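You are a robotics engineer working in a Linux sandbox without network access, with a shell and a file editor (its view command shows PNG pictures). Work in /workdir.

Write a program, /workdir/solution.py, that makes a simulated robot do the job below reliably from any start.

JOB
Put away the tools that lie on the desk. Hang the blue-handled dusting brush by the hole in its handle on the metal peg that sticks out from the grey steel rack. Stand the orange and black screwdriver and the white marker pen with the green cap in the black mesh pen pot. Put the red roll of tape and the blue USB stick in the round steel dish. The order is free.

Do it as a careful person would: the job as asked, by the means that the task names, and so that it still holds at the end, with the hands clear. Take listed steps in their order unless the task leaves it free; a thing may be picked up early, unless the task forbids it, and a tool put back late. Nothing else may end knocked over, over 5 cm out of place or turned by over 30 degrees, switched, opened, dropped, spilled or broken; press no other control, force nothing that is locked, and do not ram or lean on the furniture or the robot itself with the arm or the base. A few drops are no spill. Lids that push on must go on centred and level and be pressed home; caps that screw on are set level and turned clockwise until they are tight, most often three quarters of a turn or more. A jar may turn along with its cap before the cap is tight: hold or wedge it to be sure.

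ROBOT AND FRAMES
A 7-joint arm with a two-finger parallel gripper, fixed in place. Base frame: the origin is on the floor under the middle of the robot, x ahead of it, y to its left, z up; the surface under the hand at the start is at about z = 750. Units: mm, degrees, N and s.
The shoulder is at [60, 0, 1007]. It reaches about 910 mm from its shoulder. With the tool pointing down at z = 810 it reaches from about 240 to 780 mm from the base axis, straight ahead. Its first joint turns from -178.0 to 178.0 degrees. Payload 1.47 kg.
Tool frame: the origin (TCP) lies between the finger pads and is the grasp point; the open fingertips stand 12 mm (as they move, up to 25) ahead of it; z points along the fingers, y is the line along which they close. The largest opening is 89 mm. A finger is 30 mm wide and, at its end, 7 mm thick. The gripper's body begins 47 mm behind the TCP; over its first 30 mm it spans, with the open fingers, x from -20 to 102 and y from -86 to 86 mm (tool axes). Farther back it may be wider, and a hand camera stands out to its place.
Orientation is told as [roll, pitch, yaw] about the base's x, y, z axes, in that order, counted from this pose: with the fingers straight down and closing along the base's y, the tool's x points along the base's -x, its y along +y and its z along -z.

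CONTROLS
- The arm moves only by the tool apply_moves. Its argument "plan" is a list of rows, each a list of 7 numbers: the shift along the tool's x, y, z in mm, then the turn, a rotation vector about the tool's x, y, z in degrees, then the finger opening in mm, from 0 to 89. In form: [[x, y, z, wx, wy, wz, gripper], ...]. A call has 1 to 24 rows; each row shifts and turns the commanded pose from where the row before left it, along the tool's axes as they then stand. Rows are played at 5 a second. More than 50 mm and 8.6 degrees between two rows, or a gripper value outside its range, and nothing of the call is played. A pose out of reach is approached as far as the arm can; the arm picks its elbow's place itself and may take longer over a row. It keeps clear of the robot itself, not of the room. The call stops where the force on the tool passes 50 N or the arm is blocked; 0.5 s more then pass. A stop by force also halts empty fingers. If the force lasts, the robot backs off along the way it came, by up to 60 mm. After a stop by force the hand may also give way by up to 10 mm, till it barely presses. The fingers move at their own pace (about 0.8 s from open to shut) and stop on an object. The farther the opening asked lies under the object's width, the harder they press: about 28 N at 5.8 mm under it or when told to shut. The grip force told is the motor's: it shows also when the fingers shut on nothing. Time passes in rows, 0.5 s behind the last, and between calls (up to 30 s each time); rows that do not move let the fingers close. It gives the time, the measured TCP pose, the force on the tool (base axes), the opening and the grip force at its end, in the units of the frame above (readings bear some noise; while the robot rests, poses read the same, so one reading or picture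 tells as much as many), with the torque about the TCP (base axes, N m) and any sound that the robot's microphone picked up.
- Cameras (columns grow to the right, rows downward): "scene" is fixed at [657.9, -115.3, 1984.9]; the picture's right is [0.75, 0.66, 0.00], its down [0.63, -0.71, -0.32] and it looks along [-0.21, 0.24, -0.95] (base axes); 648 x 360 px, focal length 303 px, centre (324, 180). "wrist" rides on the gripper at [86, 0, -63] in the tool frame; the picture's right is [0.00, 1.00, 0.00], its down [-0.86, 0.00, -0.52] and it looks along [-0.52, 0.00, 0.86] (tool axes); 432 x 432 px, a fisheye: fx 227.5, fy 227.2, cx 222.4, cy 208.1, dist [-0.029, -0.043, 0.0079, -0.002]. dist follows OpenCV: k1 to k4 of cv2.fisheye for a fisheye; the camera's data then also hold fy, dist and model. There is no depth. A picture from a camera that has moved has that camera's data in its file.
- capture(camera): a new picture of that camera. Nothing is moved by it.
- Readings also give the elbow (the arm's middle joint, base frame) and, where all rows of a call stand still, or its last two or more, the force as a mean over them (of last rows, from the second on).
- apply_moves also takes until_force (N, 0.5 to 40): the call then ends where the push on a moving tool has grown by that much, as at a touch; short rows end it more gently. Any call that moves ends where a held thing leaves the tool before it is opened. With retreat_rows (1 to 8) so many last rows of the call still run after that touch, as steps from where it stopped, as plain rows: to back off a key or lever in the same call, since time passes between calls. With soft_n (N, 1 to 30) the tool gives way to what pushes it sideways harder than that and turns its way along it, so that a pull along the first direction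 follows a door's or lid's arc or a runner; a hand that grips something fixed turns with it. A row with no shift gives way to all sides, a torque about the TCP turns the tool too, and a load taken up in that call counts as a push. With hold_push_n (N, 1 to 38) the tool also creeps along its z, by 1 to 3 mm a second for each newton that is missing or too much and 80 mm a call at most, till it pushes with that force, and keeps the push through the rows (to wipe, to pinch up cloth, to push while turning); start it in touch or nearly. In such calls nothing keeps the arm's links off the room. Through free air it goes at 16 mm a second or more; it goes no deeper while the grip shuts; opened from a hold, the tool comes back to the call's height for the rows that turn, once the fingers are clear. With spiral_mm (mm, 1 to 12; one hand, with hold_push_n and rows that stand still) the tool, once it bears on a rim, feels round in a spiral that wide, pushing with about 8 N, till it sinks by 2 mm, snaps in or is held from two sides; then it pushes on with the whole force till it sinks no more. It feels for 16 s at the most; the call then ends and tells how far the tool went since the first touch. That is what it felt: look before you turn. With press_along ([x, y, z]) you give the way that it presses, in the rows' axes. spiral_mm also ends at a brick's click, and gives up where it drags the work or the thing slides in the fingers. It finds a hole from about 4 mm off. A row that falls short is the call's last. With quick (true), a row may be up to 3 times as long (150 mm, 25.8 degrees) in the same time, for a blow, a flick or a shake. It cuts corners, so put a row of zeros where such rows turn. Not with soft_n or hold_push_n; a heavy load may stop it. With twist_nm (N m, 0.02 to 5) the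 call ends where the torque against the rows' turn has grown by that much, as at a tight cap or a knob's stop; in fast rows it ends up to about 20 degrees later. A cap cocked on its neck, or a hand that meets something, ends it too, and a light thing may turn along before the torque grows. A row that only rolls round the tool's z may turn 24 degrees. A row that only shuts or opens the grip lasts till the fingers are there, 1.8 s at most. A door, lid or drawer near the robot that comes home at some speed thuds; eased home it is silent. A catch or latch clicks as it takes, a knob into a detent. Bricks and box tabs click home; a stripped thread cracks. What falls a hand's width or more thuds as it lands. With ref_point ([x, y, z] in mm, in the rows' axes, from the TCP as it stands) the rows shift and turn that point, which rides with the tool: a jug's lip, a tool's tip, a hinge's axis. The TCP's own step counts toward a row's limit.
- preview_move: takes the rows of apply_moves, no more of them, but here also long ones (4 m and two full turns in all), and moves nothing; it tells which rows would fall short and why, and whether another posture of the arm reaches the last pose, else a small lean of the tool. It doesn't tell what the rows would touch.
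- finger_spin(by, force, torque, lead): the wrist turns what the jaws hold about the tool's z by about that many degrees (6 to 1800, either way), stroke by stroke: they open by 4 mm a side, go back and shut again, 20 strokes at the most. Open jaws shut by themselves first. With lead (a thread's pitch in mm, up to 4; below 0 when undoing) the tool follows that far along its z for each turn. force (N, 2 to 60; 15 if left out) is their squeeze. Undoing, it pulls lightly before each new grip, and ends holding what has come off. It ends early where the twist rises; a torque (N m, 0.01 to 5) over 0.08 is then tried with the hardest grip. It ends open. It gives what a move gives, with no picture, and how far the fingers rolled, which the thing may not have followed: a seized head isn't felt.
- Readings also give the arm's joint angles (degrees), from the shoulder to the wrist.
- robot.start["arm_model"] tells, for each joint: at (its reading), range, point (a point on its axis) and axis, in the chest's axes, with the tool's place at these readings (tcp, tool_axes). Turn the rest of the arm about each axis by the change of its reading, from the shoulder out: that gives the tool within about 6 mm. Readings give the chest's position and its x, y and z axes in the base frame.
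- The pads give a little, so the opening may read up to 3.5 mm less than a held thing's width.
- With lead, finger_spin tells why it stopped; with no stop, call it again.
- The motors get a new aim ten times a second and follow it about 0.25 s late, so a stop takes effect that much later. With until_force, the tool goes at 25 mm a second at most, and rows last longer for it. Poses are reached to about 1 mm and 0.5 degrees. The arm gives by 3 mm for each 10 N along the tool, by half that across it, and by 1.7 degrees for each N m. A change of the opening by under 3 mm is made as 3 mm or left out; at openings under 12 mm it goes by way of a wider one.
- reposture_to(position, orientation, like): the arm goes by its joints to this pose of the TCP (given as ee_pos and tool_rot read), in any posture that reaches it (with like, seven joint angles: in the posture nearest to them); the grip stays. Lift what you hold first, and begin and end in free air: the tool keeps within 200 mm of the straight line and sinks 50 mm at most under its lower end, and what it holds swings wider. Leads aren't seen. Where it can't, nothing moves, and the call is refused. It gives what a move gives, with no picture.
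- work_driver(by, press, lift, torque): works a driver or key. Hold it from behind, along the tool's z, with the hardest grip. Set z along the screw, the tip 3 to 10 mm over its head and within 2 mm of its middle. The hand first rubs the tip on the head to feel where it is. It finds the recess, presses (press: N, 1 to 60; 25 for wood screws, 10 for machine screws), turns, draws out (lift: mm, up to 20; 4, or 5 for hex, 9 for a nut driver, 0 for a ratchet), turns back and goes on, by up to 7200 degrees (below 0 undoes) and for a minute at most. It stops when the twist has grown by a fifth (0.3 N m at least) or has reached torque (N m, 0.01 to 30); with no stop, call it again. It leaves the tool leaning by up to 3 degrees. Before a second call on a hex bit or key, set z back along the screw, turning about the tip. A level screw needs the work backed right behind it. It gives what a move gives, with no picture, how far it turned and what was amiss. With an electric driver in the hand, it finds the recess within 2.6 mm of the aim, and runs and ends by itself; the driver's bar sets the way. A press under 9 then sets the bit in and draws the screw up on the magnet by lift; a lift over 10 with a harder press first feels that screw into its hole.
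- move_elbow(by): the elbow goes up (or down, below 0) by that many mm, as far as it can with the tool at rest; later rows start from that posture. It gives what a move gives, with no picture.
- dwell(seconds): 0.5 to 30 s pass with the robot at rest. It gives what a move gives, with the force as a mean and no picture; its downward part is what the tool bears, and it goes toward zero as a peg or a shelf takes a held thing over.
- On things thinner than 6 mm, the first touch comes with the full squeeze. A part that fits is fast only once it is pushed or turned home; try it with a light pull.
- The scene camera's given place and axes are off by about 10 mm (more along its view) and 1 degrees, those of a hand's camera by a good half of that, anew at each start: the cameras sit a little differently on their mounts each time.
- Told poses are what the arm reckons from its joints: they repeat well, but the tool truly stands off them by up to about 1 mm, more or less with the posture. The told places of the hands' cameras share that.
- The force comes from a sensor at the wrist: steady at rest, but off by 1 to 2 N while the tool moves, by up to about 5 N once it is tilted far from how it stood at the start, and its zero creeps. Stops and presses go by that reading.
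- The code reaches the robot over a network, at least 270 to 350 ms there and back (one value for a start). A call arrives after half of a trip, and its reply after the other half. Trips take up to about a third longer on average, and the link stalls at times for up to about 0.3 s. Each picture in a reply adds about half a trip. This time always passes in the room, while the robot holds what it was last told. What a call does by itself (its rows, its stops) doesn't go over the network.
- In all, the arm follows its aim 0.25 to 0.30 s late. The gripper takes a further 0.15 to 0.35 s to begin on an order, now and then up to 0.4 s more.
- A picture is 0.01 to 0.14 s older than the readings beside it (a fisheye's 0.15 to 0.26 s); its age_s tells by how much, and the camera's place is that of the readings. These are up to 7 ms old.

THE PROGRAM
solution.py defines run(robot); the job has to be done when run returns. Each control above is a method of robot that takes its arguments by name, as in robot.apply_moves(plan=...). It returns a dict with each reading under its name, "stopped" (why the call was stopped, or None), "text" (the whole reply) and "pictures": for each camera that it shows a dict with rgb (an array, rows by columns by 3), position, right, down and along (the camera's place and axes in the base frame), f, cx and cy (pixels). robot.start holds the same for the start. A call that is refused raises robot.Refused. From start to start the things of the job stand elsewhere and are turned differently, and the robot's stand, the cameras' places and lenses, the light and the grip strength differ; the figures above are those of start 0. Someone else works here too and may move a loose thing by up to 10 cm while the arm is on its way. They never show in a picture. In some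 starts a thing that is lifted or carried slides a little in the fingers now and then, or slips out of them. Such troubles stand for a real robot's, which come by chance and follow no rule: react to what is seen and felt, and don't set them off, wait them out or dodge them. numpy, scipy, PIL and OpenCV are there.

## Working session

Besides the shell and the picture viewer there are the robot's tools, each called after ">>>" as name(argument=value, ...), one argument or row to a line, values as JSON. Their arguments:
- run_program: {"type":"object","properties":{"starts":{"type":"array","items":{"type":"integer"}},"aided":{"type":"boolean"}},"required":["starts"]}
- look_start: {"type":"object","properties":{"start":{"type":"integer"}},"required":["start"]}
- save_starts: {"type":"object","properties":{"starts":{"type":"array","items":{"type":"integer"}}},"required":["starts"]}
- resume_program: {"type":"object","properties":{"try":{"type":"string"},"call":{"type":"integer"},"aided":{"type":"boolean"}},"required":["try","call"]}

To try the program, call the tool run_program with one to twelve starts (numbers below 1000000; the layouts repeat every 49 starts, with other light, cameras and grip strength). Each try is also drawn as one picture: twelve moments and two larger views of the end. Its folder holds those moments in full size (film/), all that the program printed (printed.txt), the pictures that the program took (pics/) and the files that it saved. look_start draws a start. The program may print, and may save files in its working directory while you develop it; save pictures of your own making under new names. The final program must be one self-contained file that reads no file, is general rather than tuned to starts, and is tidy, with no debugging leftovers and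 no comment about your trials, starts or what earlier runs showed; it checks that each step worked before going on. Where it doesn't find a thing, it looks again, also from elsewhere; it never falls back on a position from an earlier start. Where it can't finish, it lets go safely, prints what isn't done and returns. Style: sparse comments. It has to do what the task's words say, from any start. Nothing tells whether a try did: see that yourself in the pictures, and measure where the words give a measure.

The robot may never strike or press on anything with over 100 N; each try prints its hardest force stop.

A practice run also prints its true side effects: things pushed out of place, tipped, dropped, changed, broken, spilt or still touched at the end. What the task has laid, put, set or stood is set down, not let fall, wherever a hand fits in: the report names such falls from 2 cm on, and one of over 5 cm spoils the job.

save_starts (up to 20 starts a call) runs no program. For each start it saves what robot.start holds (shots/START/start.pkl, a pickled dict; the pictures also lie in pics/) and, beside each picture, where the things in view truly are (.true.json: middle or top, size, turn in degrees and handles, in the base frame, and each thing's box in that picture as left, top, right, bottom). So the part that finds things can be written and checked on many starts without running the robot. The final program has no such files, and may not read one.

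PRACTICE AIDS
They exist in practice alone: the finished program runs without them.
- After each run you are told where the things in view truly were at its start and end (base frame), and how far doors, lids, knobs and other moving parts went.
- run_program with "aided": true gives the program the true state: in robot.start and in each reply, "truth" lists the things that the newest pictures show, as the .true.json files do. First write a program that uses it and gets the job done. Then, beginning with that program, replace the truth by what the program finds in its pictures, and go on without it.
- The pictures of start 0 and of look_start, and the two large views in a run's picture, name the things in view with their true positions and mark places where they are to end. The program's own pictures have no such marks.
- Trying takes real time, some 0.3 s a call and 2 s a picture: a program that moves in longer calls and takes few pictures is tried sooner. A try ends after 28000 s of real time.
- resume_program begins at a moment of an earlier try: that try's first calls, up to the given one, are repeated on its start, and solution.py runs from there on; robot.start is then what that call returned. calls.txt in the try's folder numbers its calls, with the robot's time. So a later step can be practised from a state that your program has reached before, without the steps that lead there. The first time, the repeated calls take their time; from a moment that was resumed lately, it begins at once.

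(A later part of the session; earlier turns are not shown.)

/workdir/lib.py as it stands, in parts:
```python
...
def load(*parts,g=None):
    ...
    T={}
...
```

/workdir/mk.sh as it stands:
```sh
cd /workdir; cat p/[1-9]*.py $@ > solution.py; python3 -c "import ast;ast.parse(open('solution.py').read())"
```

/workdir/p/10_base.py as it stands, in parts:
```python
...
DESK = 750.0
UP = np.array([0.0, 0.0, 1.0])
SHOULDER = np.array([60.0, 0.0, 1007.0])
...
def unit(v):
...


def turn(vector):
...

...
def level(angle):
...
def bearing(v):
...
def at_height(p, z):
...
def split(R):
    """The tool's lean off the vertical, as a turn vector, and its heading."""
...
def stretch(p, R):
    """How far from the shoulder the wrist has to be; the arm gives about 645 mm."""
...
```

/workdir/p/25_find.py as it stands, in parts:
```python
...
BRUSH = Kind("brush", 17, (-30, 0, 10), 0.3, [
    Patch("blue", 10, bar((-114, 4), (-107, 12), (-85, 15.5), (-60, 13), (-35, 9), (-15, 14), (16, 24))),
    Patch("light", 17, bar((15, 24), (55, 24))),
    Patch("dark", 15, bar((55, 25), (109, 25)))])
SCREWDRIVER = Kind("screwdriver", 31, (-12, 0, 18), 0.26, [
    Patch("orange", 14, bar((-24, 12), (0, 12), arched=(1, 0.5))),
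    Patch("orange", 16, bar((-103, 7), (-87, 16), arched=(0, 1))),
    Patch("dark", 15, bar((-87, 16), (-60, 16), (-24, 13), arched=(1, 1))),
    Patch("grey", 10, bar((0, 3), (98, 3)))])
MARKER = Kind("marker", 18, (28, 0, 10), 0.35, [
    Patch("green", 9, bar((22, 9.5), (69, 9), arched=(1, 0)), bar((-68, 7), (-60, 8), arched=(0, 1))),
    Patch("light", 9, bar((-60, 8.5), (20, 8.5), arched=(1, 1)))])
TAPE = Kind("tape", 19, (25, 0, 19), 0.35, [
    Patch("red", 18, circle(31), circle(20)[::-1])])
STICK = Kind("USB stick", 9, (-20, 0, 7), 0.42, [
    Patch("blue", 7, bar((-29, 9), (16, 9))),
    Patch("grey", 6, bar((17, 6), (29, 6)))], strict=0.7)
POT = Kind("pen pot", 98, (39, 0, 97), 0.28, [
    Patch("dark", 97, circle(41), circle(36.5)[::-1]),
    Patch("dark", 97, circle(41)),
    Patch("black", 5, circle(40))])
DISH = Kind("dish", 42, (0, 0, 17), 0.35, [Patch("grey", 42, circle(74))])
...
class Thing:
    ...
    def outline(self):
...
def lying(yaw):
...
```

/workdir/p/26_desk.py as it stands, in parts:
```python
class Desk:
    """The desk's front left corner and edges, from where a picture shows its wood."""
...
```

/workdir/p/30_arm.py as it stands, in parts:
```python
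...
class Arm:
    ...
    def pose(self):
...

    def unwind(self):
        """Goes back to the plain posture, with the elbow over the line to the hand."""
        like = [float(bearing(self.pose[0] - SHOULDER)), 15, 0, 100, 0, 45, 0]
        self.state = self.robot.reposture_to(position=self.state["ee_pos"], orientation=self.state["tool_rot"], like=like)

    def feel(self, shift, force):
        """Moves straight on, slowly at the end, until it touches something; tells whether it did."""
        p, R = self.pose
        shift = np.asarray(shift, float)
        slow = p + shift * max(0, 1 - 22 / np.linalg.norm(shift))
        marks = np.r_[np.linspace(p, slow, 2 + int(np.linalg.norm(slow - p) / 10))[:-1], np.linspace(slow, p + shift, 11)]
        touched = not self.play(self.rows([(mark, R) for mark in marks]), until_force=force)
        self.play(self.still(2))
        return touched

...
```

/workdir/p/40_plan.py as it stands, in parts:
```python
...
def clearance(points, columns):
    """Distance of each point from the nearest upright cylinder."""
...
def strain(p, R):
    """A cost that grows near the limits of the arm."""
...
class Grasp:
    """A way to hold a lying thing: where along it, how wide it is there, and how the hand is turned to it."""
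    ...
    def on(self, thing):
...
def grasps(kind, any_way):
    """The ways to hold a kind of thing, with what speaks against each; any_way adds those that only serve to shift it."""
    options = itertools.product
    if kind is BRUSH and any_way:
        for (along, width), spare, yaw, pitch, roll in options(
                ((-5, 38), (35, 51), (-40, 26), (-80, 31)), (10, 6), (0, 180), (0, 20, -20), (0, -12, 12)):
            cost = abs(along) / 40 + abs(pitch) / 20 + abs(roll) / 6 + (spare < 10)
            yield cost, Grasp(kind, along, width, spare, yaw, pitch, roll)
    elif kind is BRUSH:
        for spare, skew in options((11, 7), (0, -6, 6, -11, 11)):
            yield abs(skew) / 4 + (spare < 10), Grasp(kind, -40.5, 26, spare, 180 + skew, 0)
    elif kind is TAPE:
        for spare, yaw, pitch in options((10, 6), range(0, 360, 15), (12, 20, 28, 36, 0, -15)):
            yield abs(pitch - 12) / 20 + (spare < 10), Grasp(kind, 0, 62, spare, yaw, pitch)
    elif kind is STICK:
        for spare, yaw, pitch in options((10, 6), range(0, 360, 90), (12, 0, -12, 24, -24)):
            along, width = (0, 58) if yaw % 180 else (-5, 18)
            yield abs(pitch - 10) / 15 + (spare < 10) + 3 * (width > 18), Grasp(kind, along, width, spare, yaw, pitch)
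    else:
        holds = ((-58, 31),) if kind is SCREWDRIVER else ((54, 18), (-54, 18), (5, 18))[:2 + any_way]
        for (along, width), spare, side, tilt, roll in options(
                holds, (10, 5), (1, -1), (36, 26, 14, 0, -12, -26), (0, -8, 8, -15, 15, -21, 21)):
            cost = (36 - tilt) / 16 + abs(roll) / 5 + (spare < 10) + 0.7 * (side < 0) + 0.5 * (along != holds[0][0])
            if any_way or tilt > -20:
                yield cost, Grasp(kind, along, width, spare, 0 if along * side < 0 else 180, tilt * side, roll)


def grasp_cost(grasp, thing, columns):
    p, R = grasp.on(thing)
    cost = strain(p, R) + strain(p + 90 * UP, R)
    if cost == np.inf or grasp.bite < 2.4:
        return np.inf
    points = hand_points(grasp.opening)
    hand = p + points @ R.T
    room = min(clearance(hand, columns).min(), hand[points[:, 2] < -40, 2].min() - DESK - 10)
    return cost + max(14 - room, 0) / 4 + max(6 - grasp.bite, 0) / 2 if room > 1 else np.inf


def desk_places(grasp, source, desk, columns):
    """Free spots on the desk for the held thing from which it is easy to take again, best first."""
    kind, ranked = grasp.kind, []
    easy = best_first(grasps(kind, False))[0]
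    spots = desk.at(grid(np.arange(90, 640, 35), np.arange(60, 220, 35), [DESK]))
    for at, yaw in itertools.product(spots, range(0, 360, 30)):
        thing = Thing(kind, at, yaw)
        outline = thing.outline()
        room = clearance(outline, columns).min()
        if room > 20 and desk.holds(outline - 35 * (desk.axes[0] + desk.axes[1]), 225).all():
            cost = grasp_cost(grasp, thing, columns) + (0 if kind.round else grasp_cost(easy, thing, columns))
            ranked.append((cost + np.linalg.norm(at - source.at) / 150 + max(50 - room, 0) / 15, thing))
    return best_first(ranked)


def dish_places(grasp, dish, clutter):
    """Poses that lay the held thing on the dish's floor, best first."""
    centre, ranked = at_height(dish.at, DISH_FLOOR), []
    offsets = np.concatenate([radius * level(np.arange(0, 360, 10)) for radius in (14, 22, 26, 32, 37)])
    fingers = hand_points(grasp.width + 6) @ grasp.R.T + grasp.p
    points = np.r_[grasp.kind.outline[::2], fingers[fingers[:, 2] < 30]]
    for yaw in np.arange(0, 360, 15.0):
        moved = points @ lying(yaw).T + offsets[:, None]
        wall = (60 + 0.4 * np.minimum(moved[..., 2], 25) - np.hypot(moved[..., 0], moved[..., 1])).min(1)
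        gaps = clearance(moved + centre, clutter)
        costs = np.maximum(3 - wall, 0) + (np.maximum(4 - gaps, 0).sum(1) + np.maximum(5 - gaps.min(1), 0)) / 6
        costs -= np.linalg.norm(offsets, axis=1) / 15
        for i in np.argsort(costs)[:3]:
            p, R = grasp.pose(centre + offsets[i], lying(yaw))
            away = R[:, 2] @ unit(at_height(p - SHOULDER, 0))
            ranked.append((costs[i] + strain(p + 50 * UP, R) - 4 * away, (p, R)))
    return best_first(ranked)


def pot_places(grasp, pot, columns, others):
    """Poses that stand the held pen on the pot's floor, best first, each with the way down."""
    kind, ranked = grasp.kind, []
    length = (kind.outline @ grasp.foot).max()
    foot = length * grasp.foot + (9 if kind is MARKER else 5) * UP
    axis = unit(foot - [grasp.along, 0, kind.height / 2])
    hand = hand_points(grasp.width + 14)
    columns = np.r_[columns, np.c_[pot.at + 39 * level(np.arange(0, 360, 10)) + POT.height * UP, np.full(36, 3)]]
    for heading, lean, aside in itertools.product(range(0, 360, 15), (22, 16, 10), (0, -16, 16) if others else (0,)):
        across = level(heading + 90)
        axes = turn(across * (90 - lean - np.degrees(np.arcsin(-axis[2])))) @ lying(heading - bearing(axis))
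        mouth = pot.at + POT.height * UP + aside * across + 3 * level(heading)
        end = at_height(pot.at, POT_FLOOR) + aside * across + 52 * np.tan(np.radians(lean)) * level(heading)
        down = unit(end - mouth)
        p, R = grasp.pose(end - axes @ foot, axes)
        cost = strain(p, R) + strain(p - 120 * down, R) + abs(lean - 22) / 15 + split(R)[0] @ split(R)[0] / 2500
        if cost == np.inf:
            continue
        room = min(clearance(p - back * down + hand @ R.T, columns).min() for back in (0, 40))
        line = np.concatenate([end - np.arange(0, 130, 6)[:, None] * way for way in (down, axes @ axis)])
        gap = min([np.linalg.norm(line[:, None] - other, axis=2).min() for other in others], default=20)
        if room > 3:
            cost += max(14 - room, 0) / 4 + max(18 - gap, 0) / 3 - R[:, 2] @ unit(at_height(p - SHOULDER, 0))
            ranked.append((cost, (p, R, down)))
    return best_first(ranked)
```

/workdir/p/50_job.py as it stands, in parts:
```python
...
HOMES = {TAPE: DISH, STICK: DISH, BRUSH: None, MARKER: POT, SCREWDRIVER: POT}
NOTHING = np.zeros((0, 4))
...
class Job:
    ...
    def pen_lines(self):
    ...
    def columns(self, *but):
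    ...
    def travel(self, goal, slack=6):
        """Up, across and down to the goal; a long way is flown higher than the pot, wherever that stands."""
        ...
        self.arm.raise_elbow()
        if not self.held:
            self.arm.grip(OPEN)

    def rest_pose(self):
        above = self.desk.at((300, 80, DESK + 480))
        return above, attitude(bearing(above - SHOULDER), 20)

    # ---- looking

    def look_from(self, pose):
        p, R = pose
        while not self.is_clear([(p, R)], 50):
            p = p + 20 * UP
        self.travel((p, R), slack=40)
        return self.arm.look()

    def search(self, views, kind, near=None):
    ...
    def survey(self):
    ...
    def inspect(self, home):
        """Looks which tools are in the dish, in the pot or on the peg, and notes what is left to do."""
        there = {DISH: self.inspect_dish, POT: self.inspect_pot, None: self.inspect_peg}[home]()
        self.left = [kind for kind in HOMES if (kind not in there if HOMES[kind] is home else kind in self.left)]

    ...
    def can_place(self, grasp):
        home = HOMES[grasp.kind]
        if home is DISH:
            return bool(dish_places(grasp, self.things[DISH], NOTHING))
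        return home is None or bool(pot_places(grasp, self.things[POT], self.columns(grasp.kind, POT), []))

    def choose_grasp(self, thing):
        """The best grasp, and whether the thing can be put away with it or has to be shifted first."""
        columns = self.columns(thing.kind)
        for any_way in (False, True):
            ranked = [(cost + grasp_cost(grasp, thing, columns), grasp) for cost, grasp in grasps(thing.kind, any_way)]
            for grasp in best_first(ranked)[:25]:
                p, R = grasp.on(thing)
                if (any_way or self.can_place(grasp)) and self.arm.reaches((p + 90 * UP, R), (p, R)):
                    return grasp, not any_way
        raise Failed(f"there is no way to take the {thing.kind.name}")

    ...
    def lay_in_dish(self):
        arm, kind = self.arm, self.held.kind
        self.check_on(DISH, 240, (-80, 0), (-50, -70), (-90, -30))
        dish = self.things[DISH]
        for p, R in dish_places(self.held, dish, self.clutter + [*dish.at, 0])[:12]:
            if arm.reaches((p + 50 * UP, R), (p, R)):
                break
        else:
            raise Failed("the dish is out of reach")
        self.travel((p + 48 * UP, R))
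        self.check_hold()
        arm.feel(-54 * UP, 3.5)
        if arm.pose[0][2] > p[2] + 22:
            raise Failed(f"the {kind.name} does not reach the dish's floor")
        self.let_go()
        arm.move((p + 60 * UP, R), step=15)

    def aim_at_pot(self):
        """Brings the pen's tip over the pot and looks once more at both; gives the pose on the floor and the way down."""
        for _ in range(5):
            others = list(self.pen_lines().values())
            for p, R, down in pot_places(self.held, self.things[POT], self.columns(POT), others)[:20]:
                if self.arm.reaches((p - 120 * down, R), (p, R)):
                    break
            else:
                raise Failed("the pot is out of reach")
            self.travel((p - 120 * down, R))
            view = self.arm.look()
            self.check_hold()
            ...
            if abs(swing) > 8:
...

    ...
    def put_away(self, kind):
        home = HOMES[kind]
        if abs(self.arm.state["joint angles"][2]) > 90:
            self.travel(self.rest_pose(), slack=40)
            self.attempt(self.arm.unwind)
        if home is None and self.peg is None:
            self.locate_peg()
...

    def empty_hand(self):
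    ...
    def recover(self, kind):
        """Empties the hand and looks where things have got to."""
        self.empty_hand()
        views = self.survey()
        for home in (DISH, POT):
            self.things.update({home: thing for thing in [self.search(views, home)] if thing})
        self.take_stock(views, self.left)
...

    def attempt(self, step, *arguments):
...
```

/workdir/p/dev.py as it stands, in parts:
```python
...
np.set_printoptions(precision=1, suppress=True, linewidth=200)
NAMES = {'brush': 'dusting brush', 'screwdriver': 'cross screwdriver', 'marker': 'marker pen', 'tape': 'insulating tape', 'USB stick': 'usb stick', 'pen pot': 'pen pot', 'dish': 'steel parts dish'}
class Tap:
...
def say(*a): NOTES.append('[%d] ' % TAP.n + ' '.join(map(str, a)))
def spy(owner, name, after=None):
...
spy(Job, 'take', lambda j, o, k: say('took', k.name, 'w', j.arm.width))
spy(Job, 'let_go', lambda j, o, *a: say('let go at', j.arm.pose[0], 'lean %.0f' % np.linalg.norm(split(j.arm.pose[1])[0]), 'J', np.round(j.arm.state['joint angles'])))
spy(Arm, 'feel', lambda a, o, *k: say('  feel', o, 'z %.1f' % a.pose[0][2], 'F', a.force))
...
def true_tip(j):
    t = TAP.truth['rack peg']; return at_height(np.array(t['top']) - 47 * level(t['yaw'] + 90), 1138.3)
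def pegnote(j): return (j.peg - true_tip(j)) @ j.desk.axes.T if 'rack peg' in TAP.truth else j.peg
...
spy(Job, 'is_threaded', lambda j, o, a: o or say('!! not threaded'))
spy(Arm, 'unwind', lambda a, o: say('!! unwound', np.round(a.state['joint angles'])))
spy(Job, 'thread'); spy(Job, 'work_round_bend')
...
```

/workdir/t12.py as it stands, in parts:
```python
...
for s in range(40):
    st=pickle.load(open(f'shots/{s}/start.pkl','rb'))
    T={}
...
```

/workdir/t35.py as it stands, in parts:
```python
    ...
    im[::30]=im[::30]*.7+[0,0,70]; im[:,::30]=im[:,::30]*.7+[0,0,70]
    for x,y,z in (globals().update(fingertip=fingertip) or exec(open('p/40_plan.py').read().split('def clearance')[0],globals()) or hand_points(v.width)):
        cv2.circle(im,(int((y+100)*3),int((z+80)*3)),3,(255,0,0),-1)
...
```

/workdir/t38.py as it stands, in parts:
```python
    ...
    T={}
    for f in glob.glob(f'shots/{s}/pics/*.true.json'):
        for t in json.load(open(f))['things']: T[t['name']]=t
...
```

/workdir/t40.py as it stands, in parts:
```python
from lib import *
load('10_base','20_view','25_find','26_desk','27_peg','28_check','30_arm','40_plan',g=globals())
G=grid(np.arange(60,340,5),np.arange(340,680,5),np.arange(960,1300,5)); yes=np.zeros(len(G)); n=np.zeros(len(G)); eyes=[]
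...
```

```bash
cd /workdir && python3 - <<'E'
s=open('p/26_desk.py').read()
s+='''
    def admits(self, p, R):
        """Whether the wrist keeps clear of the rack on the left and of the lamp that hangs over the back."""
        along, inward, _ = ((p - 265 * R[:, 2] - self.corner) @ self.axes.T).T
        return inward < np.select([along < 20, along < 330], [140, 330], 450)
'''
open('p/26_desk.py','w').write(s)

s=open('p/30_arm.py').read()
i=s.index('    def unwind'); j=s.index('    def feel')
s=s[:i]+'''    def is_tangled(self):
        joints = self.state["joint angles"]
        return abs(joints[2]) > 90 or abs(joints[4]) > 100

    def unwind(self, p, R):
        """Goes to the pose in the plain posture, with the elbow over the line to the hand."""
        angles = Rotation.from_matrix(R * [-1, 1, -1]).as_euler("xyz", degrees=True)
        plain = [float(bearing(p - SHOULDER)), -15, 0, 100, 0, 75, 0]
        self.state = self.robot.reposture_to(position=p.tolist(), orientation=angles.tolist(), like=plain)

'''+s[j:]
open('p/30_arm.py','w').write(s)

s=open('p/40_plan.py').read()
s=s.replace("def dish_places(grasp, dish, clutter):","def dish_places(grasp, dish, desk, clutter):")
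s=s.replace('''        costs -= np.linalg.norm(offsets, axis=1) / 15
        for i in np.argsort(costs)[:3]:
            p, R = grasp.pose(centre + offsets[i], lying(yaw))
            away = R[:, 2] @ unit(at_height(p - SHOULDER, 0))
            ranked.append((costs[i] + strain(p + 50 * UP, R) - 4 * away, (p, R)))
''','''        places, R = grasp.pose(centre + offsets, lying(yaw))
        costs = np.where(desk.admits(places, R), costs - np.linalg.norm(offsets, axis=1) / 15, np.inf)
        for i in np.argsort(costs)[:3]:
            away = R[:, 2] @ unit(at_height(centre - SHOULDER, 0))
            ranked.append((costs[i] + strain(places[i] + 50 * UP, R) - 4 * away, (places[i], R)))
''')
s=s.replace("def grasp_cost(grasp, thing, columns):","def grasp_cost(grasp, thing, desk, columns):")
s=s.replace("if cost == np.inf or grasp.bite < 2.4:","if cost == np.inf or grasp.bite < 2.4 or not desk.admits(p, R):")
s=s.replace("cost = grasp_cost(grasp, thing, columns) + (0 if kind.round else grasp_cost(easy, thing, columns))","cost = sum(grasp_cost(way, thing, desk, columns) for way in ((grasp,) if kind.round else (grasp, easy)))")
s=s.replace("def pot_places(grasp, pot, columns, others):","def pot_places(grasp, pot, desk, columns, others):")
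s=s.replace('''        if cost == np.inf:
            continue
''','''        if cost == np.inf or not desk.admits(np.array([p, p - 120 * down]), R).all():
            continue
''')
open('p/40_plan.py','w').write(s)

s=open('p/50_job.py').read()
s=s.replace("dish_places(grasp, self.things[DISH], NOTHING)","dish_places(grasp, self.things[DISH], self.desk, NOTHING)")
s=s.replace("pot_places(grasp, self.things[POT], self.columns(grasp.kind, POT), [])","pot_places(grasp, self.things[POT], self.desk, self.columns(grasp.kind, POT), [])")
s=s.replace("grasp_cost(grasp, thing, columns)","grasp_cost(grasp, thing, self.desk, columns)")
s=s.replace("dish_places(self.held, dish, self.clutter","dish_places(self.held, dish, self.desk, self.clutter")
s=s.replace("pot_places(self.held, self.things[POT], self.columns(POT), others)","pot_places(self.held, self.things[POT], self.desk, self.columns(POT), others)")
s=s.replace('''        if abs(self.arm.state["joint angles"][2]) > 90:
            self.travel(self.rest_pose(), slack=40)
            self.attempt(self.arm.unwind)
''','''        self.untangle()
''')
s=s.replace('''    # ---- looking
''','''    def untangle(self):
        """Changes the arm's posture high over the desk once its shoulder or wrist has turned over."""
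        if self.arm.is_tangled():
            p, R = self.arm.pose
            self.attempt(self.arm.move, (at_height(p, max(p[2], DESK + 300)), R))
            self.attempt(self.travel, self.rest_pose(), 40)
            self.attempt(self.arm.unwind, *self.rest_pose())

    # ---- looking
''')
s=s.replace('''        self.empty_hand()
        views = self.survey()
''','''        self.empty_hand()
        self.untangle()
        views = self.survey()
''')
s=s.replace('''        """Looks which tools are in the dish, in the pot or on the peg, and notes what is left to do."""
''','''        """Looks which tools are in the dish, in the pot or on the peg, and notes what is left to do."""
        self.untangle()
''')
s=s.replace('''        home = HOMES[kind]
        self.untangle()
''','''        home = HOMES[kind]
        self.untangle()
''')
open('p/50_job.py','w').write(s)
s=open('p/dev.py').read()
s=s.replace("spy(Arm, 'unwind', lambda a, o: say('!! unwound'","spy(Arm, 'unwind', lambda a, o, *k: say('unwound'")
s=s.replace("say('let go at', j.arm.pose[0],","say('let go at', (j.arm.pose[0] - j.desk.corner) @ j.desk.axes.T, 'wrist', ((j.arm.pose[0] - 265 * j.arm.pose[1][:, 2] - j.desk.corner) @ j.desk.axes.T).round(),")
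open('p/dev.py','w').write(s)
E
cat > t27.py <<'E'
from lib import *
load('10_base','20_view','25_find','26_desk','27_peg','28_check','30_arm','40_plan','50_job',g=globals())
K={'dusting brush':BRUSH,'cross screwdriver':SCREWDRIVER,'marker pen':MARKER,'insulating tape':TAPE,'usb stick':STICK,'pen pot':POT,'steel parts dish':DISH}
class Rob: Refused=Failed
def setup(s):
    r=Rob(); r.start=pickle.load(open(f'shots/{s}/start.pkl','rb')); T={}
    for f in glob.glob(f'shots/{s}/pics/*.true.json'):
        for t in json.load(open(f))['things']: T[t['name']]=t
    j=Job(r); j.arm.reaches=lambda *g:True
    pg=T['rack peg']; H=pg['yaw']+90; d=j.desk=Desk.__new__(Desk); d.heading=H; d.axes=np.array([level(H-90),level(H),UP]); d.corner=at_height(np.array(pg['top'])+79*level(pg['yaw'])-254*level(H),0)
    j.things={k:Thing(k,at_height(T[n]['centre'],750),T[n]['yaw']) for n,k in K.items()}
    return j
if __name__=='__main__':
  for s in map(int,sys.argv[1:]) if sys.argv[1:] else range(40):
    j=setup(s); d=j.desk; out='%2d'%s; t0=time.time(); dish=j.things[DISH]
    clutter=np.array([[-9,-27,22,4],[-6,22,22,4],[26,1,22,4]],float); clutter[:,:2]=clutter[:,:2]@turn([0,0,d.heading-45])[:2,:2].T
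    for k in HOMES:
        th=j.things[k]
        try: g,fin=j.choose_grasp(th)
        except Failed as e: out+=' | !!!! '+k.name; continue
        p,R=g.on(th)
        out+=' | %s %d %s o%d'%(k.name[:2],g.along,np.round([np.degrees(np.arcsin(g.R[:,2]@(g.foot if k in(MARKER,SCREWDRIVER) else unit(g.R[:,0]*[1,1,0])))),np.degrees(np.arcsin(g.R[2,1]))]).astype(int),g.opening-g.width)+('' if fin else ' SHIFT')
        del j.things[k]
        if HOMES[k] is DISH:
            pl=dish_places(g,dish,d,clutter+[*dish.at,0]); p,R=pl[0]; A=R@g.R.T; c=p-A@g.p
            pts=c+k.outline@A.T+14*UP*0
            out+=' @%s gap %d s%d'%(((c-dish.at)@d.axes.T)[:2].round().astype(int),clearance(pts,clutter+[*dish.at,0]).min(),stretch(p+50*UP,R))
            clutter=np.r_[clutter,np.c_[pts-dish.at+k.height*UP,np.full(len(pts),1)]]
        if k in(MARKER,SCREWDRIVER):
            pl=pot_places(g,j.things[POT],d,j.columns(POT),list(j.pen_lines().values()))
            if not pl: out+=' NOPOT'; continue
            p,R,down=pl[0]; out+=' T%d L%d'%(np.linalg.norm(split(R)[0]),np.degrees(np.arccos(-down[2]))+.5)
            ow=-unit(at_height(down,0)); j.pens[k]=-26*ow+7*UP+np.arange(0,135,6)[:,None]*unit(.55*ow+UP)
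    print(out.replace(' | br -40 [0 0] o22','').replace(' o20',''),'%.0fs'%(time.time()-t0),flush=True)
E
python3 t27.py
```

```text
 0 | ta 0 [12  0] @[  2 -26] gap 5 s455 | US -5 [24  0] @[-36  10] gap 2 s432 | ma -54 [26  8] T42 L11 | sc -58 [26  0] T38 L11 2s
 1 | ta 0 [12  0] @[  2 -26] gap 5 s455 | US -5 [12  0] @[-14  29] gap 1 s506 | ma -54 [36  0] T31 L11 | sc -58 [0 0] T64 L11 2s
 2 | ta 0 [12  0] @[  5 -26] gap 7 s460 | US -5 [12  0] @[-32  18] gap 1 s496 | ma 54 [26  0] T41 L11 | sc -58 [0 0] T64 L11 2s
 3 | ta 0 [20  0] @[  2 -26] gap 5 s480 | US -5 [12  0] @[-14  29] gap 1 s559 | ma -54 [26  0] T41 L11 | sc -58 [0 0] T64 L11 2s
 4 | ta 0 [12  0] @[  5 -26] gap 7 s495 | US -5 [12  0] @[-24  28] gap 1 s548 | ma 54 [36 -8] T32 L11 | sc -58 [14  0] T50 L11 2s
 5 | ta 0 [12  0] @[  2 -26] gap 5 s504 | US -5 [0 0] @[-34 -16] gap 0 s559 | ma 54 [36  0] T31 L11 | sc -58 [36  0] T28 L11 2s
 6 | ta 0 [12  0] @[  2 -26] gap 5 s504 | US 0 [-12   0] @[15 21] gap 4 s555 | ma -54 [36  0] T31 L11 | sc -58 [14  0] T50 L11 2s
 7 | ta 0 [12  0] @[  2 -26] gap 5 s553 | US -5 [0 0] @[-34 -16] gap 0 s608 | ma 54 [36  0] T31 L11 | sc -58 [ 26 -15] T39 L11 2s
 8 | ta 0 [12  0] @[  2 -26] gap 5 s553 | US -5 [12  0] @[-30  21] gap 1 s612 | ma -54 [36  0] T31 L11 | sc -58 [-12   0] T76 L11 2s
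 9 | ta 0 [12  0] @[  2 -26] gap 5 s500 | US -5 [24  0] @[-36  10] gap 2 s483 | ma 54 [ 14 -15] o10 T54 L11 | sc -58 [36  0] T28 L11 1s
10 | ta 0 [12  0] @[ 11 -24] gap 8 s538 | US -5 [12  0] @[-15  21] gap 4 s604 | ma 54 [36  0] T31 L11 | sc -58 [0 0] T64 L11 2s
11 | ta 0 [12  0] @[  2 -26] gap 5 s500 | US -5 [24  0] @[18 26] gap 0 s523 | ma 54 [36  0] T31 L11 | sc -58 [26  0] T38 L11 2s
12 | ta 0 [12  0] @[  5 -26] gap 7 s446 | US -5 [12  0] @[-24  28] gap 1 s498 | ma -54 [36  0] T31 L11 | sc -58 [26  0] T38 L11 1s
13 | ta 0 [12  0] @[  2 -26] gap 5 s500 | US -5 [0 0] @[-34 -16] gap 0 s557 | ma -54 [36  0] T31 L11 | sc -58 [36  0] T28 L11 1s
14 | ta 0 [12  0] @[  2 -26] gap 5 s561 | US -5 [12  0] @[-30  21] gap 1 s616 | ma -54 [36  0] T31 L11 | sc -58 [14  0] T50 L11 1s
15 | ta 0 [12  0] @[  5 -26] gap 7 s446 | US -5 [12  0] @[-32  18] gap 1 s489 | ma -54 [26  0] T41 L11 | sc -58 [36  0] T28 L11 2s
16 | ta 0 [12  0] @[  2 -26] gap 5 s504 | US -5 [12  0] @[-30  21] gap 1 s563 | ma -54 [14  0] T53 L11 | sc -58 [0 0] T64 L11 2s
17 | ta 0 [12  0] @[  2 -26] gap 5 s500 | US -5 [12  0] @[-30  21] gap 1 s565 | ma 54 [36  0] T31 L11 | sc -58 [36  0] T28 L11 2s
18 | ta 0 [12  0] @[  2 -26] gap 5 s455 | US -5 [12  0] @[-30  21] gap 1 s513 | ma 54 [14  0] T53 L11 | sc -58 [36  0] T28 L11 2s
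19 | ta 0 [28  0] @[  2 -26] gap 5 s442 | US -5 [12  0] @[-14  29] gap 1 s556 | ma 54 [36  0] T31 L11 | sc -58 [-12   0] T76 L11 2s
20 | ta 0 [12  0] @[  2 -26] gap 5 s504 | US -5 [24  0] @[-36  10] gap 2 s482 | ma 54 [-12   0] T79 L11 | sc -58 [-12   0] T88 L4 2s
21 | ta 0 [12  0] @[  2 -26] gap 5 s500 | US -5 [12  0] @[-30  21] gap 1 s565 | ma 54 [36  0] T31 L11 | sc -58 [0 0] T64 L11 2s
22 | ta 0 [12  0] @[  2 -26] gap 5 s553 | US -5 [12  0] @[-14  29] gap 1 s605 | ma -54 [36  0] T31 L11 | sc -58 [-12  -8] T82 L7 2s
23 | ta 0 [12  0] @[ 11 -24] gap 8 s538 | US -5 [12  0] @[-37   3] gap 4 s578 | ma -54 [36  0] T31 L11 | sc -58 [36  0] T28 L11 2s
24 | ta 0 [12  0] @[  2 -26] gap 5 s554 | US -5 [12  0] @[-14  29] gap 1 s605 | ma 54 [36  0] T31 L11 | sc -58 [-12 -21] T77 L11 2s
25 | ta 0 [12  0] @[ 11 -24] gap 8 s510 | US -5 [12  0] @[-37   3] gap 4 s556 | ma 54 [36  0] T31 L11 | sc -58 [36 15] T29 L11 2s
26 | ta 0 [28  0] @[  2 -26] gap 5 s491 | US -5 [12  0] @[-14  29] gap 1 s605 | ma -54 [36  0] T31 L11 | sc -58 [14  0] T50 L11 1s
27 | ta 0 [12  0] @[  2 -26] gap 5 s504 | US -5 [12  0] @[-36  10] gap 2 s530 | ma -54 [36  0] T31 L11 | sc -58 [ 26 -15] T39 L11 1s
28 | ta 0 [12  0] @[  2 -26] gap 5 s553 | US -5 [12  0] @[-30  21] gap 1 s612 | ma 54 [14 15] o10 T54 L11 | sc -58 [36  0] T28 L11 1s
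29 | ta 0 [12  0] @[  2 -26] gap 5 s553 | US -5 [12  0] @[-14  29] gap 1 s605 | ma -54 [36  0] T31 L11 | sc -58 [36 -8] T28 L11 2s
30 | ta 0 [36  0] @[  2 -26] gap 5 s467 | US -5 [12  0] @[-30  21] gap 1 s613 | br -80 [20  0] SHIFT | ma -54 [36  0] T31 L11 | sc -58 [14  0] T50 L11 2s
31 | ta 0 [12  0] @[  2 -26] gap 5 s455 | US -5 [12  0] @[-30  21] gap 1 s513 | ma 54 [36  0] T31 L11 | sc -58 [26  0] T38 L11 2s
32 | ta 0 [12  0] @[  2 -26] gap 5 s500 | US -5 [0 0] @[-34 -16] gap 0 s557 | ma -54 [36  0] T31 L11 | sc -58 [36  0] T28 L11 2s
33 | ta 0 [12  0] @[  2 -26] gap 5 s499 | US -5 [12  0] @[-30  21] gap 1 s569 | ma 54 [14  0] T53 L11 | sc -58 [36  0] T28 L11 2s
34 | ta 0 [20  0] @[  2 -26] gap 5 s517 | US -5 [12  0] @[-36  10] gap 2 s580 | ma -54 [36  0] T31 L11 | sc -58 [36  0] T28 L11 2s
35 | ta 0 [12  0] @[  2 -26] gap 5 s504 | US -5 [12  0] @[-30  21] gap 1 s563 | ma -54 [36  0] T31 L11 | sc -58 [14  0] T50 L11 2s
36 | ta 0 [12  0] @[ 11 -24] gap 8 s512 | US -5 [12  0] @[-30  21] gap 1 s591 | ma 54 [36  0] T31 L11 | sc -58 [36  0] T28 L11 2s
37 | ta 0 [0 0] @[  7 -25] gap 9 s564 | US -5 [12  0] @[-37   3] gap 3 s527 | ma -54 [14 15] o10 T60 L7 | sc -58 [26  0] T38 L11 2s
38 | ta 0 [12  0] @[  2 -26] gap 5 s504 | US -5 [0 0] @[-34 -16] gap 0 s559 | ma -54 [36  0] T31 L11 | sc -58 [36  0] T28 L11 2s
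39 | ta 0 [12  0] @[  2 -26] gap 5 s504 | US -5 [24  0] @[ 8 31] gap 3 s548 | ma -54 [26  0] T41 L11 | sc -58 [36  0] T28 L11 2s
```

```bash
cd /workdir && python3 - <<'E'
s=open('p/40_plan.py').read()
s=s.replace("            yield abs(pitch - 10) / 15 + (spare < 10) + 3 * (width > 18), Grasp(","            cost = abs(pitch - 10) / 15 + (pitch == 0) + (spare < 10) + 3 * (width > 18)\n            yield cost, Grasp(")
open('p/40_plan.py','w').write(s)
E
./mk.sh p/dev.py; cat > lamp.py <<'E'
import pickle,sys,numpy as np
# largest true moves of things that are not part of the job
JOB=('dusting brush','cross screwdriver','marker pen','insulating tape','usb stick','case screw')
for f in sys.argv[1:]:
    L=pickle.load(open(f+'/log.pkl','rb')); first={}; out={}
    for e in L:
        for t in e['truth'] or []:
            if 'centre' in t and t['name'] not in JOB:
                k=t['name']; c=np.array(t['centre'])
                same=[x for x in first.get(k,[]) if np.linalg.norm(x-c)<(60 if 'drive' in k or 'plug' in k else 300)]
                if not same: first.setdefault(k,[]).append(c); continue
                d=min(np.linalg.norm(x-c) for x in same)
                if d>2.5 and d>out.get(k,(0,))[0]+1: out[k]=(round(d),e['n'])
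    print(f,out)
E
python3 lamp.py runs/028*
```

```text
runs/028_start1 {'desk lamp': (31, 293), 'desk lamp switch': (20, 308)}
runs/028_start19 {}
runs/028_start5 {'desk lamp': (9, 64), 'desk lamp switch': (4, 229)}
```

>>> run_program(
  starts=[1,19,7,9,11,12],
  aided=true,
)

```text
start 1: the program ran to its end; ended at 452 s after 248 calls; force stops 0; side effects: none; picture: runs/029_start1/film.png
truly, at the start (base frame, mm): dusting brush middle [392.0, 111.0, 758.0], turned -66.0 degrees; rack peg top [332.0, 446.0, 1124.0], turned -45.0 degrees; cross screwdriver middle [576.0, -43.0, 765.0], turned -81.0 degrees; pen pot middle [624.0, 123.0, 799.0], turned -161.0 degrees; marker pen middle [715.0, -179.0, 759.0], turned -29.0 degrees; insulating tape middle [777.0, -102.0, 759.0], turned -88.0 degrees; steel parts dish middle [534.0, 371.0, 771.0], turned -45.0 degrees; usb stick middle [483.0, 236.0, 754.0], turned 90.0 degrees
truly, at the end (base frame, mm): dusting brush middle [316.0, 431.0, 1020.0], turned -166.0 degrees; rack peg top [332.0, 446.0, 1124.0], turned -45.0 degrees; cross screwdriver middle [606.0, 128.0, 847.0], turned -62.0 degrees; pen pot middle [623.0, 122.0, 799.0], turned -161.0 degrees; marker pen middle [641.0, 119.0, 821.0], turned 167.0 degrees; insulating tape middle [524.0, 345.0, 773.0], turned -25.0 degrees; steel parts dish middle [534.0, 371.0, 771.0], turned -45.0 degrees; usb stick middle [536.0, 407.0, 770.0], turned 14.0 degrees; paper ball middle [548.0, 496.0, 768.0]; patch lead middle [667.0, 256.0, 753.0]; left patch plug middle [713.0, 303.0, 757.0], turned -45.0 degrees; microfibre cloth middle [768.0, 404.0, 751.0], its own corners [[660.0, 400.0, 751.0], [769.0, 301.0, 751.0],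 [871.0, 407.0, 751.0], [762.0, 506.0, 751.0]], 100% lying open; desk lamp middle [682.0, 542.0, 978.0], turned -25.0 degrees; right patch plug middle [783.0, 232.0, 757.0], turned -45.0 degrees; desk lamp switch middle [755.0, 587.0, 772.0], slid to -0.0 (shut 0.0, open 2.0); hard drive middle [797.0, 111.0, 760.0], turned -43.0 degrees
truly, parts that move: desk lamp switch slides from 0 (shut) to 2 (open) mm: -0 at the start, -0 to -0 on the way, -0 at the end; dock clone button slides from 0 (shut) to 2 (open) mm: -0 at the start, -0 to -0 on the way, -0 at the end; label print button slides from 0 (shut) to 2 (open) mm: -0 at the start, -0 to -0 on the way, -0 at the end; dock test button slides from 0 (shut) to 2 (open) mm: -0 at the start, -0 to -0 on the way, -0 at the end; cable tester power switch slides from 0 (shut) to 12 (open) mm: 0 at the start, 0 to 0 on the way, 0 at the end; cable test button slides from 0 (shut) to 2 (open) mm: -0 at the start, -0 to -0 on the way, -0 at the end
Trouble: stopped in row 1: the arm was blocked (forearm on the robot's body); the commanded pose is now the measured one
Trouble: the marker has slipped out

start 19: the program ran to its end; ended at 505 s after 280 calls; force stops 0; side effects: none; picture: runs/029_start19/film.png
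truly, at the start (base frame, mm): dusting brush middle [396.0, 284.0, 758.0], turned -147.0 degrees; rack peg top [368.0, 481.0, 1124.0], turned -45.0 degrees; cross screwdriver middle [689.0, -150.0, 765.0], turned 132.0 degrees; pen pot middle [544.0, 35.0, 799.0], turned -122.0 degrees; marker pen middle [615.0, 184.0, 759.0], turned 149.0 degrees; insulating tape middle [827.0, -82.0, 759.0], turned 52.0 degrees; steel parts dish middle [569.0, 407.0, 771.0], turned -45.0 degrees; usb stick middle [494.0, 207.0, 754.0], turned 57.0 degrees
truly, at the end (base frame, mm): dusting brush middle [344.0, 451.0, 1021.0], turned -113.0 degrees; rack peg top [368.0, 481.0, 1124.0], turned -45.0 degrees; cross screwdriver middle [531.0, 45.0, 845.0], turned -73.0 degrees; pen pot middle [544.0, 35.0, 799.0], turned -122.0 degrees; marker pen middle [546.0, 30.0, 815.0], turned -60.0 degrees; insulating tape middle [551.0, 388.0, 773.0], turned 96.0 degrees; steel parts dish middle [569.0, 407.0, 771.0], turned -45.0 degrees; usb stick middle [576.0, 442.0, 768.0], turned 0.0 degrees; paper ball middle [584.0, 531.0, 768.0]; patch lead middle [702.0, 291.0, 753.0]; left patch plug middle [748.0, 338.0, 757.0], turned -45.0 degrees; microfibre cloth middle [803.0, 440.0, 751.0], its own corners [[695.0, 436.0, 751.0], [804.0, 336.0, 751.0], [906.0, 442.0, 751.0], [798.0, 542.0, 751.0]], 100% lying open; desk lamp middle [718.0, 577.0, 978.0], turned -25.0 degrees; right patch plug middle [819.0, 268.0, 757.0], turned -45.0 degrees; desk lamp switch middle [791.0, 623.0, 772.0], slid to -0.0 (shut 0.0, open 2.0); hard drive middle [832.0, 147.0, 760.0], turned -43.0 degrees
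truly, parts that move: desk lamp switch slides from 0 (shut) to 2 (open) mm: -0 at the start, -0 to -0 on the way, -0 at the end; cable test button slides from 0 (shut) to 2 (open) mm: -0 at the start, -0 to -0 on the way, -0 at the end; cable tester power switch slides from 0 (shut) to 12 (open) mm: 0 at the start, 0 to 0 on the way, 0 at the end; dock clone button slides from 0 (shut) to 2 (open) mm: -0 at the start, -0 to -0 on the way, -0 at the end; label print button slides from 0 (shut) to 2 (open) mm: -0 at the start, -0 to -0 on the way, -0 at the end; dock test button slides from 0 (shut) to 2 (open) mm: -0 at the start, -0 to -0 on the way, -0 at the end

start 7: the program ran to its end; ended at 493 s after 265 calls; force stops 0; side effects: none; picture: runs/029_start7/film.png
truly, at the start (base frame, mm): dusting brush middle [410.0, 232.0, 758.0], turned -35.0 degrees; rack peg top [403.0, 516.0, 1124.0], turned -45.0 degrees; cross screwdriver middle [812.0, -92.0, 765.0], turned -86.0 degrees; pen pot middle [604.0, 196.0, 799.0], turned 36.0 degrees; marker pen middle [636.0, 2.0, 759.0], turned 165.0 degrees; insulating tape middle [765.0, 80.0, 759.0], turned 173.0 degrees; steel parts dish middle [604.0, 442.0, 771.0], turned -45.0 degrees; usb stick middle [568.0, 299.0, 754.0], turned -91.0 degrees
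truly, at the end (base frame, mm): dusting brush middle [371.0, 487.0, 1022.0], turned -140.0 degrees; rack peg top [403.0, 516.0, 1124.0], turned -45.0 degrees; cross screwdriver middle [599.0, 212.0, 845.0], turned -44.0 degrees; pen pot middle [604.0, 197.0, 799.0], turned 35.0 degrees; marker pen middle [609.0, 186.0, 817.0], turned -47.0 degrees; insulating tape middle [594.0, 419.0, 773.0], turned -127.0 degrees; steel parts dish middle [604.0, 442.0, 771.0], turned -45.0 degrees; usb stick middle [597.0, 478.0, 768.0], turned 16.0 degrees; case screw middle [600.0, 421.0, 768.0], turned 55.0 degrees; case screw middle [602.0, 463.0, 768.0], turned -20.0 degrees; case screw middle [631.0, 444.0, 768.0], turned 170.0 degrees; paper ball middle [619.0, 566.0, 768.0]; patch lead middle [738.0, 327.0, 753.0]; left patch plug middle [783.0, 374.0, 757.0], turned -45.0 degrees; microfibre cloth middle [838.0, 475.0, 751.0], its own corners [[731.0, 471.0, 751.0], [839.0, 371.0, 751.0], [942.0, 477.0, 751.0], [833.0, 577.0, 751.0]], 100% lying open; desk lamp middle [753.0, 613.0, 978.0], turned -25.0 degrees
truly, parts that move: desk lamp switch slides from 0 (shut) to 2 (open) mm: -0 at the start, -0 to -0 on the way, -0 at the end; cable test button slides from 0 (shut) to 2 (open) mm: -0 at the start, -0 to -0 on the way, -0 at the end; cable tester power switch slides from 0 (shut) to 12 (open) mm: 0 at the start, 0 to 0 on the way, 0 at the end; label print button slides from 0 (shut) to 2 (open) mm: -0 at the start, -0 to -0 on the way, -0 at the end; dock clone button slides from 0 (shut) to 2 (open) mm: -0 at the start, -0 to -0 on the way, -0 at the end; dock test button slides from 0 (shut) to 2 (open) mm: -0 at the start, -0 to -0 on the way, -0 at the end
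Trouble: stopped in row 3: the held thing left the tool; the commanded pose is now the measured one

start 9: the program ran to its end; ended at 502 s after 256 calls; force stops 0; side effects: none; picture: runs/029_start9/film.png
truly, at the start (base frame, mm): dusting brush middle [351.0, 301.0, 758.0], turned -53.0 degrees; rack peg top [332.0, 516.0, 1124.0], turned -45.0 degrees; cross screwdriver middle [477.0, 93.0, 765.0], turned 142.0 degrees; pen pot middle [621.0, 210.0, 799.0], turned -67.0 degrees; marker pen middle [806.0, -76.0, 759.0], turned 88.0 degrees; insulating tape middle [748.0, 38.0, 759.0], turned 164.0 degrees; steel parts dish middle [534.0, 442.0, 771.0], turned -45.0 degrees; usb stick middle [532.0, 259.0, 754.0], turned -93.0 degrees; flat screwdriver middle [311.0, 707.0, 1295.0], turned -45.0 degrees
truly, at the end (base frame, mm): dusting brush middle [318.0, 502.0, 1020.0], turned -134.0 degrees; rack peg top [332.0, 516.0, 1124.0], turned -45.0 degrees; cross screwdriver middle [637.0, 206.0, 846.0], turned 105.0 degrees; pen pot middle [622.0, 216.0, 799.0], turned -66.0 degrees; marker pen middle [621.0, 222.0, 815.0], turned 115.0 degrees; insulating tape middle [524.0, 416.0, 773.0], turned -136.0 degrees; steel parts dish middle [534.0, 442.0, 771.0], turned -45.0 degrees; usb stick middle [525.0, 478.0, 768.0], turned -180.0 degrees; paper ball middle [548.0, 566.0, 768.0]; patch lead middle [667.0, 326.0, 753.0]; left patch plug middle [713.0, 374.0, 757.0], turned -45.0 degrees; microfibre cloth middle [768.0, 475.0, 751.0], its own corners [[660.0, 471.0, 751.0], [769.0, 371.0, 751.0], [871.0, 477.0, 751.0], [762.0, 577.0, 751.0]], 100% lying open; desk lamp middle [682.0, 613.0, 978.0], turned -25.0 degrees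; right patch plug middle [783.0, 303.0, 757.0], turned -45.0 degrees; desk lamp switch middle [755.0, 658.0, 772.0], slid to -0.0 (shut 0.0, open 2.0); hard drive middle [797.0, 182.0, 760.0], turned -43.0 degrees
truly, parts that move: desk lamp switch slides from 0 (shut) to 2 (open) mm: -0 at the start, -0 to -0 on the way, -0 at the end; label print button slides from 0 (shut) to 2 (open) mm: -0 at the start, -0 to -0 on the way, -0 at the end; cable test button slides from 0 (shut) to 2 (open) mm: -0 at the start, -0 to -0 on the way, -0 at the end; cable tester power switch slides from 0 (shut) to 12 (open) mm: 0 at the start, 0 to 0 on the way, 0 at the end; dock clone button slides from 0 (shut) to 2 (open) mm: -0 at the start, -0 to -0 on the way, -0 at the end; dock test button slides from 0 (shut) to 2 (open) mm: -0 at the start, -0 to -0 on the way, -0 at the end
Trouble: the USB stick is not between the fingers

start 11: the program ran to its end; ended at 426 s after 222 calls; force stops 0; side effects: none; picture: runs/029_start11/film.png
truly, at the start (base frame, mm): dusting brush middle [382.0, 212.0, 758.0], turned -45.0 degrees; rack peg top [332.0, 516.0, 1124.0], turned -45.0 degrees; cross screwdriver middle [610.0, -34.0, 765.0], turned 118.0 degrees; pen pot middle [539.0, 211.0, 799.0], turned 43.0 degrees; marker pen middle [607.0, 157.0, 759.0], turned -123.0 degrees; insulating tape middle [721.0, 21.0, 759.0], turned 68.0 degrees; steel parts dish middle [534.0, 442.0, 771.0], turned -45.0 degrees; usb stick middle [450.0, 282.0, 754.0], turned 102.0 degrees
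truly, at the end (base frame, mm): dusting brush middle [306.0, 490.0, 1021.0], turned -138.0 degrees; rack peg top [332.0, 516.0, 1124.0], turned -45.0 degrees; cross screwdriver middle [534.0, 195.0, 845.0], turned 103.0 degrees; pen pot middle [538.0, 211.0, 799.0], turned 42.0 degrees; marker pen middle [543.0, 216.0, 815.0], turned 89.0 degrees; insulating tape middle [530.0, 470.0, 773.0], turned 158.0 degrees; steel parts dish middle [534.0, 442.0, 771.0], turned -45.0 degrees; usb stick middle [559.0, 420.0, 768.0], turned -135.0 degrees; case screw middle [529.0, 421.0, 768.0], turned 55.0 degrees; case screw middle [527.0, 463.0, 768.0], turned -25.0 degrees; paper ball middle [548.0, 566.0, 768.0]; patch lead middle [667.0, 326.0, 753.0]; left patch plug middle [713.0, 374.0, 757.0], turned -45.0 degrees; microfibre cloth middle [768.0, 475.0, 751.0], its own corners [[660.0, 471.0, 751.0], [769.0, 371.0, 751.0], [871.0, 477.0, 751.0], [762.0, 577.0, 751.0]], 100% lying open; desk lamp middle [682.0, 613.0, 978.0], turned -25.0 degrees; right patch plug middle [783.0, 303.0, 757.0], turned -45.0 degrees
truly, parts that move: desk lamp switch slides from 0 (shut) to 2 (open) mm: -0 at the start, -0 to -0 on the way, -0 at the end; label print button slides from 0 (shut) to 2 (open) mm: -0 at the start, -0 to -0 on the way, -0 at the end; cable test button slides from 0 (shut) to 2 (open) mm: -0 at the start, -0 to -0 on the way, -0 at the end; cable tester power switch slides from 0 (shut) to 12 (open) mm: 0 at the start, 0 to 0 on the way, 0 at the end

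start 12: the program ran to its end; ended at 471 s after 250 calls; force stops 0; side effects: none; picture: runs/029_start12/film.png
truly, at the start (base frame, mm): dusting brush middle [366.0, -141.0, 758.0], turned -88.0 degrees; rack peg top [550.0, 80.0, 1124.0], turned -90.0 degrees; cross screwdriver middle [348.0, -415.0, 765.0], turned -61.0 degrees; pen pot middle [488.0, -298.0, 799.0], turned 35.0 degrees; marker pen middle [445.0, -650.0, 759.0], turned -43.0 degrees; insulating tape middle [479.0, -504.0, 759.0], turned 124.0 degrees; steel parts dish middle [640.0, -115.0, 771.0], turned -90.0 degrees; usb stick middle [442.0, -149.0, 754.0], turned -48.0 degrees
truly, at the end (base frame, mm): dusting brush middle [529.0, 80.0, 1020.0], turned 176.0 degrees; rack peg top [550.0, 80.0, 1124.0], turned -90.0 degrees; cross screwdriver middle [478.0, -295.0, 844.0], turned 46.0 degrees; pen pot middle [492.0, -288.0, 799.0], turned 36.0 degrees; marker pen middle [498.0, -288.0, 815.0], turned -153.0 degrees; insulating tape middle [615.0, -123.0, 773.0], turned 139.0 degrees; steel parts dish middle [640.0, -115.0, 771.0], turned -90.0 degrees; usb stick middle [664.0, -85.0, 768.0], turned -30.0 degrees; case screw middle [647.0, -104.0, 768.0], turned -69.0 degrees; case screw middle [660.0, -133.0, 768.0], turned 125.0 degrees; paper ball middle [738.0, -38.0, 768.0]; patch lead middle [652.0, -291.0, 753.0]; left patch plug middle [718.0, -290.0, 757.0], turned -90.0 degrees; microfibre cloth middle [828.0, -258.0, 751.0], its own corners [[750.0, -184.0, 751.0], [756.0, -331.0, 751.0], [903.0, -329.0, 751.0], [897.0, -182.0, 751.0]], 100% lying open; desk lamp middle [866.0, -100.0, 978.0], turned -70.0 degrees; right patch plug middle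 [718.0, -390.0, 757.0], turned -90.0 degrees
truly, parts that move: desk lamp switch slides from 0 (shut) to 2 (open) mm: -0 at the start, -0 to -0 on the way, -0 at the end; cable test button slides from 0 (shut) to 2 (open) mm: -0 at the start, -0 to -0 on the way, -0 at the end; cable tester power switch slides from 0 (shut) to 12 (open) mm: 0 at the start, 0 to 0 on the way, 0 at the end; label print button slides from 0 (shut) to 2 (open) mm: -0 at the start, -0 to -0 on the way, -0 at the end; dock clone button slides from 0 (shut) to 2 (open) mm: -0 at the start, -0 to -0 on the way, -0 at the end; dock test button slides from 0 (shut) to 2 (open) mm: -0 at the start, -0 to -0 on the way, -0 at the end; dock erase button slides from 0 (shut) to 2 (open) mm: -0 at the start, -0 to -0 on the way, -0 at the end
Trouble: the marker is not between the fingers
```

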